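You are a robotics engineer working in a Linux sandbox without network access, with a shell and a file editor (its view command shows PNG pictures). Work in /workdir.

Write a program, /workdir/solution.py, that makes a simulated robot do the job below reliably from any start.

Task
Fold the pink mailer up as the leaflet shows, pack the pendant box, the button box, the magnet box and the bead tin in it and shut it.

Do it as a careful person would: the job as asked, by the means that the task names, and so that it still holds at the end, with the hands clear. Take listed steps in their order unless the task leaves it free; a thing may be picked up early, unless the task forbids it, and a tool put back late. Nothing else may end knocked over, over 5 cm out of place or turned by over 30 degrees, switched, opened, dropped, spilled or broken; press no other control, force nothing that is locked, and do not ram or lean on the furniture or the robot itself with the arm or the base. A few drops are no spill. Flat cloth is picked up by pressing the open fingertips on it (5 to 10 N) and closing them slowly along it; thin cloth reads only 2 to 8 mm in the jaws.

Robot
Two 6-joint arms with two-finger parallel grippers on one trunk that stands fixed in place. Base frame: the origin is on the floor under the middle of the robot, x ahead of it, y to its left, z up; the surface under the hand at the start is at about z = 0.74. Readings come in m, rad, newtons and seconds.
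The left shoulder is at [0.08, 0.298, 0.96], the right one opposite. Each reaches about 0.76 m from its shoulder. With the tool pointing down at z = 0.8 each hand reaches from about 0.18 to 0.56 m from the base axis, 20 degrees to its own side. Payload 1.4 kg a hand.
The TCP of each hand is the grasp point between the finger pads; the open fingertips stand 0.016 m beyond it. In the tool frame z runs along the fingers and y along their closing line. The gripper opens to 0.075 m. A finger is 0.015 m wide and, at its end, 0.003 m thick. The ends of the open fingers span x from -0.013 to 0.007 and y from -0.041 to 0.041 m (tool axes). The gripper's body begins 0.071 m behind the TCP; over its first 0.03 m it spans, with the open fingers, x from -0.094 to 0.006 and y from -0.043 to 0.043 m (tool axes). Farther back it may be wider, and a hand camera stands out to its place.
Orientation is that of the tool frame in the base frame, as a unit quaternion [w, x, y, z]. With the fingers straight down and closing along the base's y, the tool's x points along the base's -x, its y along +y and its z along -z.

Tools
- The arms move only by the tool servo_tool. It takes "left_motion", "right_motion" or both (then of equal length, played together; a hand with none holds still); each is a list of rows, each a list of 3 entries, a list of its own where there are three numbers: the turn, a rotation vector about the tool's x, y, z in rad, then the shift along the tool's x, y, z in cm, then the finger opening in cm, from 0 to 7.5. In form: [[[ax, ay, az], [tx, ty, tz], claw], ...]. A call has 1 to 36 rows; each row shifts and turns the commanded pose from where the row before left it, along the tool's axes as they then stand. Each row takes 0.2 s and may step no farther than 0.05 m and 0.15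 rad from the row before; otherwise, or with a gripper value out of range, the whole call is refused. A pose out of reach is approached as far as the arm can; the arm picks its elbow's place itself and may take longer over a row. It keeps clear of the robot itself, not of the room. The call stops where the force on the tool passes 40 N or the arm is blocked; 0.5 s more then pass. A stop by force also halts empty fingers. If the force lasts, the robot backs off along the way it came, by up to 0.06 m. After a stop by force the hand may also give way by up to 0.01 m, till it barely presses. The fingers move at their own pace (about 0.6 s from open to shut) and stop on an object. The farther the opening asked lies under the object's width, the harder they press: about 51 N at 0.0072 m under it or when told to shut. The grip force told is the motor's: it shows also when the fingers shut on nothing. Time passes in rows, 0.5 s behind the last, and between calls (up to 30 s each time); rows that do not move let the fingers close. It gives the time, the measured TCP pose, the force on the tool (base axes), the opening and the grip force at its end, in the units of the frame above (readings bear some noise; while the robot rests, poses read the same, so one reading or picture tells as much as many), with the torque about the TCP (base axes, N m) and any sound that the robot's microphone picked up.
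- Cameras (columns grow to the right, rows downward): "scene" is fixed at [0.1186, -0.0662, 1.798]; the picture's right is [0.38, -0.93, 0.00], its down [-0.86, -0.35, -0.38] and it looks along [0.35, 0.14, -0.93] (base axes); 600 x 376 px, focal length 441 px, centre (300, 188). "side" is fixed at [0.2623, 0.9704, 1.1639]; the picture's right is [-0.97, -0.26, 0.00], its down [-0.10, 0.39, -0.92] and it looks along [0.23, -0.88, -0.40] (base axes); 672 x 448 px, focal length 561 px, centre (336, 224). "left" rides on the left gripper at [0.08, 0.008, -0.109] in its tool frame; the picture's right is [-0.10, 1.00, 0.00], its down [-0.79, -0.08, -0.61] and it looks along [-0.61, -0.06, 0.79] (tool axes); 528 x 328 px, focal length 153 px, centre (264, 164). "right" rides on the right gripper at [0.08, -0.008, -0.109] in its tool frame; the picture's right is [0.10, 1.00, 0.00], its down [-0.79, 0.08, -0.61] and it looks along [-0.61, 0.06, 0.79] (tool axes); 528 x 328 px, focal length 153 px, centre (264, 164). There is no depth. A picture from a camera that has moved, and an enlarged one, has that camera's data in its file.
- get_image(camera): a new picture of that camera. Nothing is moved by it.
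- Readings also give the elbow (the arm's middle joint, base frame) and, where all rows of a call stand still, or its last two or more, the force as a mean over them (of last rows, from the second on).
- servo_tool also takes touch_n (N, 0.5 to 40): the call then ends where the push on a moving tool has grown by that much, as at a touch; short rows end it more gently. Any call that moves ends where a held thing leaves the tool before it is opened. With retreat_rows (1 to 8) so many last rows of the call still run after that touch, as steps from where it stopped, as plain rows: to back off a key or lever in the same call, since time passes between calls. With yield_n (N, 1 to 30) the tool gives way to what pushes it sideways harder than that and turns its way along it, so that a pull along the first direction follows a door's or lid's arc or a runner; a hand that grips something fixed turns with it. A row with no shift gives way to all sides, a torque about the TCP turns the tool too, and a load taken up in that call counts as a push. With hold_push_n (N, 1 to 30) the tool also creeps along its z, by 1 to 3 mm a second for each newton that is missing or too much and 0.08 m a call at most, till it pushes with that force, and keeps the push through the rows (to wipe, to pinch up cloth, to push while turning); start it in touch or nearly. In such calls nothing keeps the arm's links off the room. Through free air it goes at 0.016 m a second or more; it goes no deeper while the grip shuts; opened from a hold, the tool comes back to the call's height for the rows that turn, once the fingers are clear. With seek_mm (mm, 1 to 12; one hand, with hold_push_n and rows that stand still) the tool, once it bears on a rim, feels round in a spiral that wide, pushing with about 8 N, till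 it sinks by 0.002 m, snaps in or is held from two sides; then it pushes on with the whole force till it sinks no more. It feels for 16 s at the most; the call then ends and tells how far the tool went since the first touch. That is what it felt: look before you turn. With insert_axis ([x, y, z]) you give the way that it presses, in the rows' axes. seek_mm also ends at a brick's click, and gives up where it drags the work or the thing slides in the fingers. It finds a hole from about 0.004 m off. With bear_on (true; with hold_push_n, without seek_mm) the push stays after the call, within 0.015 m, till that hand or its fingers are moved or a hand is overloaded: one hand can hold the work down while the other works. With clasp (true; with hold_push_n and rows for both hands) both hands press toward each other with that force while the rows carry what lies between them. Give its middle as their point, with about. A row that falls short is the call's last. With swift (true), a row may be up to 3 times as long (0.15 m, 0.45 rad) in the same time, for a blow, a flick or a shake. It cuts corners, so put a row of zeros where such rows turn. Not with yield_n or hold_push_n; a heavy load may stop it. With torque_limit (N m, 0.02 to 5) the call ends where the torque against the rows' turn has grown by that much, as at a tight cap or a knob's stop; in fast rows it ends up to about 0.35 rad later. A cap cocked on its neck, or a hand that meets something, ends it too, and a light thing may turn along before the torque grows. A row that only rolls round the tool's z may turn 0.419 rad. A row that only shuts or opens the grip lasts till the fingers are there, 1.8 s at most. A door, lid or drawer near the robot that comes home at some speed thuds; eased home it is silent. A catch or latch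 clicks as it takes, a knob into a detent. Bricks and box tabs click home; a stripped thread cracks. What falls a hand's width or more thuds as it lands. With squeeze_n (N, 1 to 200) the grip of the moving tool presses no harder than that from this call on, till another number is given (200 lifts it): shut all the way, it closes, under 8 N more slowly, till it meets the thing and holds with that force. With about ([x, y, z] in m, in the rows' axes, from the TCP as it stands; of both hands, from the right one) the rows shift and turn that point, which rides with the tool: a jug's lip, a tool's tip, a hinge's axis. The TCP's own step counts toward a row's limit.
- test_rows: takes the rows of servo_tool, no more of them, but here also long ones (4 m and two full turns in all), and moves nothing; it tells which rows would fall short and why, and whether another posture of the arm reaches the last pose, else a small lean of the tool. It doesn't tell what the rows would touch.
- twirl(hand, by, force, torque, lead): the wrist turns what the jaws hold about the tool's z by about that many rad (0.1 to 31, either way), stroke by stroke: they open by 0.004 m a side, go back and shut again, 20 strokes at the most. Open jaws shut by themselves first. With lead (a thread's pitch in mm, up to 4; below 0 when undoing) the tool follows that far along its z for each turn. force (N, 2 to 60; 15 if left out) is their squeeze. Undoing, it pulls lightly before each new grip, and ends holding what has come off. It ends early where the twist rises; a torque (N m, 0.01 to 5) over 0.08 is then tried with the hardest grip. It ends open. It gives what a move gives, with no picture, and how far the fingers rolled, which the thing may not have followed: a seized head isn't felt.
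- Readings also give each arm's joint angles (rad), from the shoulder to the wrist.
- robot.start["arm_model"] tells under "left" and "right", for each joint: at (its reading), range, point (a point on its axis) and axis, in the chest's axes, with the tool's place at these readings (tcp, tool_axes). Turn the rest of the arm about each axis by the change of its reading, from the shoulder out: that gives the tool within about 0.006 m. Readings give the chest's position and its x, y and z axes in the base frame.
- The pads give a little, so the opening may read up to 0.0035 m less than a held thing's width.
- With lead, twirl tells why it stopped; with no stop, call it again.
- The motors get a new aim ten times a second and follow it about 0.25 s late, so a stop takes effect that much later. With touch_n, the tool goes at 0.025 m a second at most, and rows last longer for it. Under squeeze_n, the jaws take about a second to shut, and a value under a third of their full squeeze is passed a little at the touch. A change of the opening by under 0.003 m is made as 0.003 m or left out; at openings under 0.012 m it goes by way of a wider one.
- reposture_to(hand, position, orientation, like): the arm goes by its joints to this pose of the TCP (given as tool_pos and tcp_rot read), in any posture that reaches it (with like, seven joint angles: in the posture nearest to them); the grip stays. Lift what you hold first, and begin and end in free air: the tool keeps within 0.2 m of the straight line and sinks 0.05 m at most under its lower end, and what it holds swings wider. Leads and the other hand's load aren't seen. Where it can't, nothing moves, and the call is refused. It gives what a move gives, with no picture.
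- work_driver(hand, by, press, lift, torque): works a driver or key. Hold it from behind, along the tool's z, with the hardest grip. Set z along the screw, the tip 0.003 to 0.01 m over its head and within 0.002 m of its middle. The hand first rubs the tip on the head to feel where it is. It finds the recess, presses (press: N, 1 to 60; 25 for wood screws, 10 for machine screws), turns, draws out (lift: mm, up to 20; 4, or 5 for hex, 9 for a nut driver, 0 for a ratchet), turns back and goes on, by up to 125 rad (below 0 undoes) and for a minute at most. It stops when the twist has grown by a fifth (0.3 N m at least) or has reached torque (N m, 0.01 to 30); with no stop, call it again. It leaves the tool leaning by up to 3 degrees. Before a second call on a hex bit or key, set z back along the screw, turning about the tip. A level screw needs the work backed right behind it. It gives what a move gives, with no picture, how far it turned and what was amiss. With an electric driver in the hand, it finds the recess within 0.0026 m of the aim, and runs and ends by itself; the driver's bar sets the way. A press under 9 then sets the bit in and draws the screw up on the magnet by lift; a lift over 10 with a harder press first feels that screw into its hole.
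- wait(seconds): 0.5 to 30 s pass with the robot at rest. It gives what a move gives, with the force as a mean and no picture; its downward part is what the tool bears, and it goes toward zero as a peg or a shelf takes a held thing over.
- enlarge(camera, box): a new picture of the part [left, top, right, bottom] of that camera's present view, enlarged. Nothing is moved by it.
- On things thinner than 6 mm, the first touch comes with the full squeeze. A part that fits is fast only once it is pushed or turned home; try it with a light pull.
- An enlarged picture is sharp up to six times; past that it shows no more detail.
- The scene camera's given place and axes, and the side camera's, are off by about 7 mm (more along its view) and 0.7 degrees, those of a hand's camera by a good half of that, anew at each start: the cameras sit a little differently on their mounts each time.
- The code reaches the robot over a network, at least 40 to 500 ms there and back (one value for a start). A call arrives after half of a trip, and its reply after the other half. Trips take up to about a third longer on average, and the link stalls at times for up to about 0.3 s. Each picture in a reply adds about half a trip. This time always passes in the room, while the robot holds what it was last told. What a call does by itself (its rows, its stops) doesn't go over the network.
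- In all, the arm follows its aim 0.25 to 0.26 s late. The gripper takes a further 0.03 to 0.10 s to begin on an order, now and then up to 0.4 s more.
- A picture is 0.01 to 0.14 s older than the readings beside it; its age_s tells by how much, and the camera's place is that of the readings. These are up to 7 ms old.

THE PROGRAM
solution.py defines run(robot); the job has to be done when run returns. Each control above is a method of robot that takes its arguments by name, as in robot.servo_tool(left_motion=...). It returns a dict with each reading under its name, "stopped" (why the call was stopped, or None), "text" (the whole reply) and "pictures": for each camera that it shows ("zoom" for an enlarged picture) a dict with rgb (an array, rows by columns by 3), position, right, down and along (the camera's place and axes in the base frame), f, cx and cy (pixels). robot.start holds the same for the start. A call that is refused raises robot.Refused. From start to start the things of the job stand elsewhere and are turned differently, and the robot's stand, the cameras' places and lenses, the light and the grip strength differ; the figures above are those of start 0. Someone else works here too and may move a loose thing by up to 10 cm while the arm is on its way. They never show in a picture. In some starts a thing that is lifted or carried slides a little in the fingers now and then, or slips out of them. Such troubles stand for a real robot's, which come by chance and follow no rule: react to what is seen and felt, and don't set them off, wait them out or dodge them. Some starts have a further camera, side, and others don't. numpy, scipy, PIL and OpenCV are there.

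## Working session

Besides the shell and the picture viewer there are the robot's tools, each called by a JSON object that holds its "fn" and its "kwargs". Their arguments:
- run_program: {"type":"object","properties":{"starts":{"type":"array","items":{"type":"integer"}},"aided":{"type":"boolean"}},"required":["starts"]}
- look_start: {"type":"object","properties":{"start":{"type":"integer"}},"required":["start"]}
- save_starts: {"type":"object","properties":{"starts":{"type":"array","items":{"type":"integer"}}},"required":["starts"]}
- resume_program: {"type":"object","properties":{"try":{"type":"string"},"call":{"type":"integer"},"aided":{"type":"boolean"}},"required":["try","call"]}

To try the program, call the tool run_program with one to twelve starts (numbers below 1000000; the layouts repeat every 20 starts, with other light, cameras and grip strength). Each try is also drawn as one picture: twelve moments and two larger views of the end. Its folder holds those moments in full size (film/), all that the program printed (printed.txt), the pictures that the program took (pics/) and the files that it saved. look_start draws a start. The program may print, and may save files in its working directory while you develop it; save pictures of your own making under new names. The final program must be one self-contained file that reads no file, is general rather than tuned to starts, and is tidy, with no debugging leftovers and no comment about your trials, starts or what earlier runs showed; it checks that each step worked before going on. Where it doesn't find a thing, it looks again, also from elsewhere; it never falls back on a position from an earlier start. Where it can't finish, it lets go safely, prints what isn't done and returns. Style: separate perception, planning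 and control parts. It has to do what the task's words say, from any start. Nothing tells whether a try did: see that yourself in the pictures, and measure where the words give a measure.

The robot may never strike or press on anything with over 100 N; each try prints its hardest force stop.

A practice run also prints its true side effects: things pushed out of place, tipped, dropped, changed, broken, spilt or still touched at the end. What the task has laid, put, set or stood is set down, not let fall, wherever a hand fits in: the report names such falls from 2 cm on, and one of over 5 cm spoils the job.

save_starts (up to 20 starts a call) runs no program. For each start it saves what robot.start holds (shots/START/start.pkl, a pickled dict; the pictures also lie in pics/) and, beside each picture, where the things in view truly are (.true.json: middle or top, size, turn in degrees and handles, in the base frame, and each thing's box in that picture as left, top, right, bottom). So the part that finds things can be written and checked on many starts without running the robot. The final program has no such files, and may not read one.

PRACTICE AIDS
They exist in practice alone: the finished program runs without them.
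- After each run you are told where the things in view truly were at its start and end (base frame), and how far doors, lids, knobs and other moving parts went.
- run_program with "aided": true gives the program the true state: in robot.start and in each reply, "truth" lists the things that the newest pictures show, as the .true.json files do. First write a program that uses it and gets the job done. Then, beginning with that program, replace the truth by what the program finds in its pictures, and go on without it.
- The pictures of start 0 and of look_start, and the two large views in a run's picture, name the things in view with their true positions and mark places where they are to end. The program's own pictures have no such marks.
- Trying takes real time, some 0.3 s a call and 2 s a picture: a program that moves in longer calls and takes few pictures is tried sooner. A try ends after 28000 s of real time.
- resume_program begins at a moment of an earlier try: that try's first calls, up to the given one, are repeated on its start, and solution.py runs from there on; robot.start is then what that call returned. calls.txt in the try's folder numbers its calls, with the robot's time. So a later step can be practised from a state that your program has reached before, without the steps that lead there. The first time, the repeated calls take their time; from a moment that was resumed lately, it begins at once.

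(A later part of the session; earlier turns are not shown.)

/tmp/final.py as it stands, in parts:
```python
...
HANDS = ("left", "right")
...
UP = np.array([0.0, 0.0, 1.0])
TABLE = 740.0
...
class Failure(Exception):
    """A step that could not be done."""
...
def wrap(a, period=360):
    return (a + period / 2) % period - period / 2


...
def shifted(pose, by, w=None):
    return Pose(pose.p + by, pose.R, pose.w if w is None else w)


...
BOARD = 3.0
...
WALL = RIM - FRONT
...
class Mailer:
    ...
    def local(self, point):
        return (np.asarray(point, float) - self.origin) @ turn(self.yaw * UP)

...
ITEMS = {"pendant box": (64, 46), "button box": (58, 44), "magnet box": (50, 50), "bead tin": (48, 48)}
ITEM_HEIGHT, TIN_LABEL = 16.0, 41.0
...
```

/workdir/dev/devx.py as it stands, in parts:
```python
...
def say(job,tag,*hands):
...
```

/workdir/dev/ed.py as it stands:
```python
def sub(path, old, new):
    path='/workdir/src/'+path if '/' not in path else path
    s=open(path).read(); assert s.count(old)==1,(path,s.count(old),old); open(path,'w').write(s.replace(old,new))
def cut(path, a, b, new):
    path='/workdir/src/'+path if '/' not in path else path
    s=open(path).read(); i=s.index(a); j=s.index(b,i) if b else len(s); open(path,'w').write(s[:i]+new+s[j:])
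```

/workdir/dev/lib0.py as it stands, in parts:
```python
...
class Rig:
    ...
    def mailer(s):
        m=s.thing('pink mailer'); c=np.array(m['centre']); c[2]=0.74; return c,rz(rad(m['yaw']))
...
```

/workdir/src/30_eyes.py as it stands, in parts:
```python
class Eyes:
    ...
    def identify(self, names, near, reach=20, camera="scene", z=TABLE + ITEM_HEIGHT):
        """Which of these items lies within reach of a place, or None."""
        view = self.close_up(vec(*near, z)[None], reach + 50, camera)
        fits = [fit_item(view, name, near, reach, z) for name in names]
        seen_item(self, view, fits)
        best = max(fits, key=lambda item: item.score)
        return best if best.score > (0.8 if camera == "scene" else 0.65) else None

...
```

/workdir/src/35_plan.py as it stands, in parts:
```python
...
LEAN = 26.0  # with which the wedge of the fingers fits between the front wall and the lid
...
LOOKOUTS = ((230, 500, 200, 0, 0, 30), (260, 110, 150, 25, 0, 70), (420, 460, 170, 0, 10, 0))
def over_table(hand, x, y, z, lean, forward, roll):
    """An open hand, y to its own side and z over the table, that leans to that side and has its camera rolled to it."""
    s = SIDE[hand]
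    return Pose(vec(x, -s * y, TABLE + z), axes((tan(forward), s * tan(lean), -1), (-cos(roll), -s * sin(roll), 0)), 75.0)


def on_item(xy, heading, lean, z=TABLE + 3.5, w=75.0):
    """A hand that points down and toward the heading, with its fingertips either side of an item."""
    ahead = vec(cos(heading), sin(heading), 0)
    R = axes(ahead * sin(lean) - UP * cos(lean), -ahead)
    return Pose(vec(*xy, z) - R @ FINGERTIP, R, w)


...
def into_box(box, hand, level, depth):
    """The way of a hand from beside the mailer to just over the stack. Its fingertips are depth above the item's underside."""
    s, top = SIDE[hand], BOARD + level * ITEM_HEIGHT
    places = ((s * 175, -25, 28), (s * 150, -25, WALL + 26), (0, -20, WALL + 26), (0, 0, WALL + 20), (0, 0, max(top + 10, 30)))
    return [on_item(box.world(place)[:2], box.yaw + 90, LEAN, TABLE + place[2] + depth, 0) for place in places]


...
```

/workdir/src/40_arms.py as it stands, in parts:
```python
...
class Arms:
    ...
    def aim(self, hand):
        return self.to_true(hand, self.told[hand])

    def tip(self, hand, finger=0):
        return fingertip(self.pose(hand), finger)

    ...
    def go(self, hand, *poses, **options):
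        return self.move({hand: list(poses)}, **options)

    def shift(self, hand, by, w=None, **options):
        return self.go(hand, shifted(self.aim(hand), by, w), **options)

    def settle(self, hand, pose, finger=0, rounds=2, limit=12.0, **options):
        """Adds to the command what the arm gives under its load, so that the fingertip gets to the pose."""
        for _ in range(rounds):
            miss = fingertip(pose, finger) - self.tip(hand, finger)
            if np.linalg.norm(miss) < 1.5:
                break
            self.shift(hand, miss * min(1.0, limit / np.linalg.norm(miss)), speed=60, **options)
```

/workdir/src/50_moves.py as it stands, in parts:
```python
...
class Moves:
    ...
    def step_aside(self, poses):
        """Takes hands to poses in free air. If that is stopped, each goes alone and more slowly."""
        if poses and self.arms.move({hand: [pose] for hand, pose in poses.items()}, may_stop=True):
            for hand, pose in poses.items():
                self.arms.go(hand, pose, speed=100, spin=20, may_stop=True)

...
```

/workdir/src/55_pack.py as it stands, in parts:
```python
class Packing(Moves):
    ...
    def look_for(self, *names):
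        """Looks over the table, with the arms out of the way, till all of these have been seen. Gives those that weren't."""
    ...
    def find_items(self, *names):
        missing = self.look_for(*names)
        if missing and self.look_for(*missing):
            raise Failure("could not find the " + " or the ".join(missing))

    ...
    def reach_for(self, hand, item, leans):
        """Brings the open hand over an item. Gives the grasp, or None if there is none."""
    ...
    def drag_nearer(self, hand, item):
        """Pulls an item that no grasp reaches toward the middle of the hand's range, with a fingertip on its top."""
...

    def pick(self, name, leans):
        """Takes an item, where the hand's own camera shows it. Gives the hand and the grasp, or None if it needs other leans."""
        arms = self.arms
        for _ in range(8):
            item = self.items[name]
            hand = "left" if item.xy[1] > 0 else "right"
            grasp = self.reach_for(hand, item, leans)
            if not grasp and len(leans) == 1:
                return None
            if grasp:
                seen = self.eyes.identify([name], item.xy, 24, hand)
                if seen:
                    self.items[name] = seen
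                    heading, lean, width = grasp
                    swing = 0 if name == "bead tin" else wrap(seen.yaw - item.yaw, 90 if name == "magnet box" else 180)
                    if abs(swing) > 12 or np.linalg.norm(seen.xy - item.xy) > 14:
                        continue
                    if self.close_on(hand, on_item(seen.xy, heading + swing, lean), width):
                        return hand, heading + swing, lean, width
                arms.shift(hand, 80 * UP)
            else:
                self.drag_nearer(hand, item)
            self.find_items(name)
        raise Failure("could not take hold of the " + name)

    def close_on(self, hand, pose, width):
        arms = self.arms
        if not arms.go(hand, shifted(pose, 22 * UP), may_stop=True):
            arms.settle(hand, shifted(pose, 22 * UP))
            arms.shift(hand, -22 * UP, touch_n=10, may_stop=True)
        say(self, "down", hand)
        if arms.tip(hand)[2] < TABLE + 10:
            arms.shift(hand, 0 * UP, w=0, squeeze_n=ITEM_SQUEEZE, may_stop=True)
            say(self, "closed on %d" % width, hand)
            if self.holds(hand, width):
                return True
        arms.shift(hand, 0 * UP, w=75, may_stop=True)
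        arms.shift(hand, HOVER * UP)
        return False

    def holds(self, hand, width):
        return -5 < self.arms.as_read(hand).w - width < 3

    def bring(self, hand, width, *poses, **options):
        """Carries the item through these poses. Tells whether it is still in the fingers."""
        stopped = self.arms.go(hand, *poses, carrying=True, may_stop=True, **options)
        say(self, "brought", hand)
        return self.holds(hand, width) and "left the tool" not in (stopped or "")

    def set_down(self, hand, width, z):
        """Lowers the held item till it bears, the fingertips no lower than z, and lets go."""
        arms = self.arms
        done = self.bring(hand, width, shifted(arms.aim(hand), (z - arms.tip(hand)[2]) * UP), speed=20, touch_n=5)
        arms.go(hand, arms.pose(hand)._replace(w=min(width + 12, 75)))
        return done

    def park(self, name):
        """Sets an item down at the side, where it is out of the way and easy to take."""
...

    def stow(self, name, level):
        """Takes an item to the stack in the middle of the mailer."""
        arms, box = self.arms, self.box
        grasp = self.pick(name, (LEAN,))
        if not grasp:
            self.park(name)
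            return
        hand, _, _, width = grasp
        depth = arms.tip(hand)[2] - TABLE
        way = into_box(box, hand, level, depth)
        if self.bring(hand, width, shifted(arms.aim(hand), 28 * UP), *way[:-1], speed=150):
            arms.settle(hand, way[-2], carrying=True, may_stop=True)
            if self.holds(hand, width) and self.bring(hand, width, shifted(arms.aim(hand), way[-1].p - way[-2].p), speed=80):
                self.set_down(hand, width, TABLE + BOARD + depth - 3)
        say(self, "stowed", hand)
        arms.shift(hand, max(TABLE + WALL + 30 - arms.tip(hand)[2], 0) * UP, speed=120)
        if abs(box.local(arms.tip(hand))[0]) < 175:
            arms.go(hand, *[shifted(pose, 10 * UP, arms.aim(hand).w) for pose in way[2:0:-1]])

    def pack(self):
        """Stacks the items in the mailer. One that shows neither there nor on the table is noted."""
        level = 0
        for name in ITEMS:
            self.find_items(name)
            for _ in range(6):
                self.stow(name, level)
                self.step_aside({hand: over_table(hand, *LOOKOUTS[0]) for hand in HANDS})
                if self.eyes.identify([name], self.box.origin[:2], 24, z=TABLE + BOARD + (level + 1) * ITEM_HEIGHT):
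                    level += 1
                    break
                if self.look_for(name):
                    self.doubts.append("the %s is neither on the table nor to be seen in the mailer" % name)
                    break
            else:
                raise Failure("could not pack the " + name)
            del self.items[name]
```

```bash
cd /workdir && cat > /tmp/e.py <<'EOF'
import sys; sys.path.insert(0,'dev')
from ed import *
f='src/55_pack.py'
cut(f,'    def pick(self, name, leans):','    def close_on(','''    def pick(self, name, leans):
        """Takes an item. Gives the hand and the grasp, or None if it needs other leans."""
        arms, stayed = self.arms, False
        for _ in range(8):
            item = self.items[name]
            hand = "left" if item.xy[1] > 0 else "right"
            grasp = self.reach_for(hand, item, leans)
            if not grasp and len(leans) == 1:
                return None
            if grasp:
                # In the arm's shade the hand's camera may miss an item that the scene camera has twice shown here.
                seen = self.eyes.identify([name], item.xy, 24, hand) or stayed and item
                if seen:
                    self.items[name] = seen
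                    heading, lean, width = grasp
                    swing = 0 if name == "bead tin" else wrap(seen.yaw - item.yaw, 90 if name == "magnet box" else 180)
                    if abs(swing) > 12 or np.linalg.norm(seen.xy - item.xy) > 14:
                        continue
                    if self.close_on(hand, on_item(seen.xy, heading + swing, lean), width):
                        return hand, heading + swing, lean, width
                arms.shift(hand, 80 * UP)
            else:
                self.drag_nearer(hand, item)
            self.find_items(name)
            stayed = np.linalg.norm(self.items[name].xy - item.xy) < 8
        raise Failure("could not take hold of the " + name)

''')
s=open(f).read()
i=s.index('    def stow(self, name, level):')
s=s[:i]+'''    def stow(self, name, level):
        """Takes an item to the stack in the middle of the mailer. Tells whether it was set down there."""
        arms, box, done = self.arms, self.box, False
        grasp = self.pick(name, (LEAN,))
        if not grasp:
            self.park(name)
            return False
        hand, _, _, width = grasp
        depth = arms.tip(hand)[2] - TABLE
        way = into_box(box, hand, level, depth)
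        if self.bring(hand, width, shifted(arms.aim(hand), 28 * UP), *way[:-1], speed=150):
            arms.settle(hand, way[-2], carrying=True, may_stop=True)
            if self.holds(hand, width) and self.bring(hand, width, shifted(arms.aim(hand), way[-1].p - way[-2].p), speed=80):
                done = self.set_down(hand, width, TABLE + BOARD + depth - 3)
        say(self, "stowed", hand)
        arms.shift(hand, max(TABLE + WALL + 30 - arms.tip(hand)[2], 0) * UP, speed=120)
        if abs(box.local(arms.tip(hand))[0]) < 175:
            arms.go(hand, *[shifted(pose, 10 * UP, arms.aim(hand).w) for pose in way[2:0:-1]])
        return done

    def shows_in_mailer(self, name, level, reach):
        self.step_aside({hand: over_table(hand, *LOOKOUTS[0]) for hand in HANDS})
        return self.eyes.identify([name], self.box.origin[:2], reach, z=TABLE + BOARD + (level + 1) * ITEM_HEIGHT)

    def pack(self):
        """Stacks the items in the mailer. One that gets lost on the way is looked for on the table first."""
        for level, name in enumerate(ITEMS):
            self.find_items(name)
            for _ in range(6):
                if self.stow(name, level) and self.shows_in_mailer(name, level, 24):
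                    break
                if self.look_for(name):
                    if not self.shows_in_mailer(name, level, 60):
                        self.doubts.append("the %s is neither on the table nor to be seen in the mailer" % name)
                    break
            else:
                raise Failure("could not pack the " + name)
            del self.items[name]
'''
open(f,'w').write(s)
EOF
python3 /tmp/e.py && cat dev/mk.sh && dev/mk.sh && cat src/40_arms.py src/50_moves.py
```

```text
#!/bin/bash
# mk.sh [main] -> solution.py (development build)
cd /workdir; cat src/[0-8]*.py dev/devx.py ${1:-dev/main.py} > solution.py; python3 -m py_compile solution.py


# ----------------------------------------------------------------------------
# Control
# ----------------------------------------------------------------------------

ROW_TIME, ROW_SHIFT, ROW_TURN, CALL_ROWS = 0.2, 48.0, 8.3, 36
ITEM_SQUEEZE, FULL_SQUEEZE = 25, 200


def as_rows(way):
    return [[np.radians(turn_between(a.R, b.R)).tolist(), (a.R.T @ (b.p - a.p) / 10).tolist(), float(np.clip(b.w / 10, 0, 7.5))]
            for a, b in zip(way, way[1:])]


class Arms:
    """Moves the hands through poses. These are true poses, as far as the arms' errors are known."""

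    def __init__(self, robot):
        self.robot, self.reading, self.heard = robot, robot.start, ""
        self.errors = {hand: np.zeros(9) for hand in HANDS}
        self.told = {hand: self.as_read(hand) for hand in HANDS}

    def call(self, name, **arguments):
        try:
            reply = getattr(self.robot, name)(**arguments)
        except self.robot.Refused as refusal:
            raise Failure("the robot refused a call: %s" % refusal)
        if "left_tool_pos" in reply:
            self.reading = reply
        self.heard += " ".join(re.findall(r"heard: .*", reply["text"]))
        return reply

    def as_read(self, hand):
        w, x, y, z = self.reading[hand + "_tcp_rot"]
        return Pose(1000 * vec(*self.reading[hand + "_tool_pos"]), Rotation.from_quat([x, y, z, w]).as_matrix(),
                    1000 * self.reading[hand + "_grip_width"])

    def to_true(self, hand, pose):
        return moved(misreading(hand, joints_for(hand, pose)[0], self.errors[hand]), pose)

    def to_told(self, hand, pose):
        errors = self.errors[hand]
        q = joints_for(hand, shifted(pose, -errors[:3]))[0] - errors[3:]
        return within_joints(hand, moved(np.linalg.inv(misreading(hand, q, errors)), pose))

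    def pose(self, hand):
        return self.to_true(hand, self.as_read(hand))

    def aim(self, hand):
        return self.to_true(hand, self.told[hand])

    def tip(self, hand, finger=0):
        return fingertip(self.pose(hand), finger)

    def force(self, hand):
        return vec(*self.reading[hand + "_contact_force"])

    def lag(self, hand):
        """From where the fingertip is to where it was told to be."""
        return fingertip(self.aim(hand)) - self.tip(hand)

    def wait(self, seconds):
        self.call("wait", seconds=seconds)

    def move(self, ways, speed=200.0, spin=40.0, carrying=False, may_stop=False, **options):
        """Takes each hand through its list of poses, in step. Gives the reason of a stop, which fails unless it may stop.

        The robot stops when a thing leaves the fingers. Unless they are carrying it, the move then goes on."""
        count = max(map(len, ways.values()))
        ahead = [{hand: self.to_told(hand, way[min(i, len(way) - 1)]) for hand, way in ways.items()} for i in range(count)]
        for _ in range(30):
            rows = [{hand: self.told[hand] for hand in ways}]
            for goal in ahead:
                legs = {hand: (rows[-1][hand], goal[hand]) for hand in ways}
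                count = max(max(np.linalg.norm(b.p - a.p) / min(speed * ROW_TIME, ROW_SHIFT),
                                np.linalg.norm(turn_between(a.R, b.R)) / min(spin * ROW_TIME, ROW_TURN)) for a, b in legs.values())
                count = max(1, int(np.ceil(count - 1e-3)))
                rows += [{hand: between(a, b, (k + 1) / count) for hand, (a, b) in legs.items()} for k in range(count)]
            stopped, last = self.play(rows[:CALL_ROWS + 1], options)
            ahead = rows[last + (not stopped):]
            if not ahead or stopped and (carrying or "left the tool" not in stopped):
                break
        if stopped and not may_stop:
            raise Failure("a move was stopped: " + stopped)
        return stopped

    def play(self, rows, options):
        """One call. Gives the reason of a stop, and the last row that was begun."""
        ways = {hand: [row[hand] for row in rows] for hand in rows[0]}
        reply = self.call("servo_tool", **{hand + "_motion": as_rows(way) for hand, way in ways.items()}, **options)
        short = re.search(r"hand out of reach.*", reply["text"])
        stopped = reply["stopped"] or (short and short.group(0))
        row = re.search(r"row (\d+)", stopped or "")
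        last = min(int(row.group(1)), len(rows) - 1) if row else len(rows) - 1
        for hand in set(HANDS) - set(ways) if reply["stopped"] else ():  # a stop also resets the command of a hand at rest
            self.told[hand] = self.as_read(hand)._replace(w=self.told[hand].w)
        for hand, way in ways.items():
            a, b, now = way[last - 1], way[last], self.as_read(hand)
            step = b.p - a.p
            if "now the measured one" in (stopped or "") or hand + " hand out of reach" in reply["text"]:
                self.told[hand] = now._replace(w=b.w)
            elif stopped and step @ step > 1e-6:
                self.told[hand] = b._replace(p=a.p + step * ((now.p - a.p) @ step) / (step @ step))
            else:
                self.told[hand] = b
        return stopped, last

    def can_go(self, hand, *poses):
        """Whether the arm would get through these poses, by the robot's own test."""
        way = [self.told[hand]] + [self.to_told(hand, pose) for pose in poses]
        way = way[:1] + [between(a, b, share) for a, b in zip(way, way[1:]) for share in (0.25, 0.5, 0.75, 1)]
        return "fall short" not in self.call("test_rows", **{hand + "_motion": as_rows(way)})["text"]

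    def go(self, hand, *poses, **options):
        return self.move({hand: list(poses)}, **options)

    def shift(self, hand, by, w=None, **options):
        return self.go(hand, shifted(self.aim(hand), by, w), **options)

    def settle(self, hand, pose, finger=0, rounds=2, limit=12.0, **options):
        """Adds to the command what the arm gives under its load, so that the fingertip gets to the pose."""
        for _ in range(rounds):
            miss = fingertip(pose, finger) - self.tip(hand, finger)
            if np.linalg.norm(miss) < 1.5:
                break
            self.shift(hand, miss * min(1.0, limit / np.linalg.norm(miss)), speed=60, **options)


FOLDING_PLACE, PACKING_PLACE = 430.0, 415.0  # how far ahead the mailer is held once its walls stand


class Moves:
    """The moves that several steps share. Places and directions are given in the mailer's frame."""

    def __init__(self, robot):
        self.arms = Arms(robot)
        self.eyes = Eyes(self.arms)
        self.box = self.table = self.clear = None
        self.items, self.doubts = {}, []
        self.locked = []  # the panels of the finished side walls
        self.busy = set()  # the hands that hold or press the mailer
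        self.holder = self.held = self.held_at = None  # the hand that keeps it in place, its pose, and where it grips

    def exerting(self, hand, pose, force, finger=0):
        return loaded(hand, pose, self.box.direction(force), finger)

    def step_aside(self, poses):
        """Takes hands to poses in free air. If that is stopped, each goes alone and more slowly."""
        if poses and self.arms.move({hand: [pose] for hand, pose in poses.items()}, may_stop=True):
            for hand, pose in poses.items():
                self.arms.go(hand, pose, speed=100, spin=20, may_stop=True)

    def look(self, *doubtful):
        """Takes the free hands aside and looks at the mailer. If it doesn't show, both hands let go and look from elsewhere."""
        for lookout in (None, None) + LOOKOUTS:
            free = [hand for hand in HANDS if hand not in self.busy]
            self.step_aside({hand: over_table(hand, *lookout) if lookout else at_rest(self.box, hand) for hand in free})
            box = self.eyes.follow(self.box, doubtful, self.locked, free)
            if box:
                self.box = box
                self.held_at = self.holder and box.local(self.arms.tip(self.holder))
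                return
            self.withdraw(*self.busy)
        raise Failure("lost sight of the mailer")

    def achieve(self, panel, good, enough, step, *arguments):
        """Repeats a step till the cameras show its fold at a good angle. At the last try, enough will do."""
        for _ in range(3):
            if self.box.folds[panel] >= good:
                return
            self.attempt(step, *arguments)
            self.look(panel)
        if self.box.folds[panel] < enough:
            raise Failure("the %s stays at %.0f degrees" % (panel, self.box.folds[panel]))

    def attempt(self, step, *arguments):
        """Tells whether a step went through. If not, both hands draw back."""
        try:
            step(*arguments)
            return True
        except Failure as failure:
            print("Drawing back:", failure)
            self.withdraw(*HANDS)
            return False

    def withdraw(self, *hands):
        """Opens the fingers and draws them back along their own way, whatever they touch."""
        for hand in sorted(hands, key=lambda hand: hand in self.busy):
            pose = self.arms.pose(hand)
            w = max(pose.w, 30) if hand in self.busy else pose.w
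            for way in ([backed(pose, 2, w)], [backed(pose, 50, w)], [shifted(backed(pose, 55, w), 60 * UP)]):
                self.arms.go(hand, *way, speed=100, may_stop=True)
            self.release(hand)

    def release(self, hand):
        self.busy.discard(hand)
        if hand == self.holder:
            self.holder = None

    def pin(self, hand, x, y, lean, forward=0, force=(0, 0, -24), above=80):
        """Presses the card to the table with shut fingers."""
        pose = pinning(self.box, hand, x, y, lean, forward)
        self.arms.go(hand, shifted(pose, above * UP), shifted(pose, 12 * UP))
        self.arms.go(hand, pose, self.exerting(hand, pose, force), speed=60)
        say(self, "pin", hand)

    def grip(self, hand, pose, w=44.0, depth=50.0):
        """Comes in along the open fingers and shuts them on the card."""
        self.arms.go(hand, shifted(backed(pose, depth + 5, w), 40 * UP), backed(pose, depth, w), backed(pose, 0, w))
        self.busy.add(hand)
        self.arms.go(hand, pose, squeeze_n=FULL_SQUEEZE)
        say(self, "gripped", hand)
        self.check_grip(hand)

    def check_grip(self, hand):
        log("   w %.1f" % self.arms.as_read(hand).w)
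        if not 0.5 < self.arms.as_read(hand).w < 13:
            raise Failure("the %s hand has no hold of the card" % hand)

    def let_go(self, hand, w=36.0, depth=45.0):
        pose = self.arms.pose(hand)
        self.arms.go(hand, backed(pose, 0, w))
        self.arms.go(hand, backed(pose, depth, w), shifted(backed(pose, depth + 5, w), 45 * UP))
        self.release(hand)

    def lift_off(self, *hands, height=110):
        poses = {hand: self.arms.pose(hand)._replace(w=self.arms.aim(hand).w) for hand in hands}
        self.arms.move({hand: [shifted(pose, 3 * UP), shifted(pose, height * UP)] for hand, pose in poses.items()})
        self.busy -= set(hands)

    def hold(self, hand, x=FOLDING_PLACE):
        """Holds the mailer in place by a finished side wall, or else by the front wall."""
        def grasp(box):
            return on_side_wall(box, hand, 0, 12, 46) if hand + " outer" in self.locked else on_front_wall(box, hand)

        if self.holder != hand:
            self.grip(hand, grasp(self.box))
            if self.holder:
                self.let_go(self.holder)
            self.holder, self.held_at = hand, None
        goal = in_place(self.box, x)
        if not is_near(self.box, goal, 12, 3):
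            self.arms.go(hand, grasp(goal), speed=100)
            self.box, self.held_at = goal, None
        if self.held_at is None:
            self.held = self.arms.aim(hand)
            self.look()

    def track(self):
        """The mailer goes with the hand that holds it."""
        self.box.origin[:2] += (self.arms.tip(self.holder) - self.box.world(self.held_at))[:2]

    def against_hold(self, hand, poses, forces, finger=0, **options):
        """Takes a hand through poses in which it exerts these forces, while the other hand bears them."""
        forces = np.broadcast_to(forces, (len(poses), 3))
        self.arms.move({hand: [self.exerting(hand, pose, force, finger) for pose, force in zip(poses, forces)],
                        self.holder: [self.exerting(self.holder, self.held, -force) for force in forces]}, **options)

    def slide(self, goal, press=6.0):
        """Drags the flat blank to a new place with a fingertip of each hand."""
        arms, start = self.arms, self.box
        steps = 2 + int(max(abs(wrap(goal.yaw - start.yaw)) / 12, np.linalg.norm(goal.origin - start.origin) / 45))
        stages = slide_stages(start, goal, steps)
        spots = {hand: finger_spot(hand, stages, self.table.front) for hand in HANDS}
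        ways = {hand: [Pose(stage.world(spots[hand]), axes((0.1, 0.33 * s, -1), (-1, 0, 0)), 0.0) for stage in stages]
                for hand, s in SIDE.items()}
        ways = {hand: [shifted(pose, -pose.R @ FINGERTIP) for pose in way] for hand, way in ways.items()}
        arms.move({hand: [shifted(way[0], 100 * UP), shifted(way[0], 12 * UP)] for hand, way in ways.items()})
        bias = {hand: 0 * UP for hand in HANDS}
        for _ in range(4):
            arms.move({hand: [loaded(hand, shifted(way[0], bias[hand]), -press / 2 * UP)] for hand, way in ways.items()}, speed=50)
            say(self, "slide down", *HANDS)
            bias = {hand: bias[hand] - (2.5 if arms.force(hand)[2] < 3 else 0) * UP for hand in HANDS}
            if min(arms.force(hand)[2] for hand in HANDS) >= 3:
                break
        bias = {hand: bias[hand] - 1.5 * UP for hand in HANDS}
        for k in list(range(1, steps)) + [steps - 1] * 2:
            misses = {hand: (fingertip(way[k]) - arms.tip(hand)) * (1, 1, 0) for hand, way in ways.items()}
            if k == steps - 1 and max(map(np.linalg.norm, misses.values())) < 4:
                break
            poses = {}
            for hand, way in ways.items():
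                bias[hand] = bias[hand] + np.clip((arms.force(hand)[2] - press - 2) / 3.5, -2, 2) * UP
                poses[hand] = [loaded(hand, shifted(way[k], bias[hand] + 2 * UP), press * (0.7 * unit(way[k].p - way[k - 1].p) - UP))]
            arms.move(poses, speed=100)
            for hand, way in ways.items():
                bias[hand] = bias[hand] + np.clip(0.7 * (fingertip(way[k]) - arms.tip(hand)), -10, 10) * (1, 1, 0)
            self.box = stages[k]
            say(self, "slid", *HANDS)
        self.box = stages[-1]
        self.lift_off(*HANDS)
```

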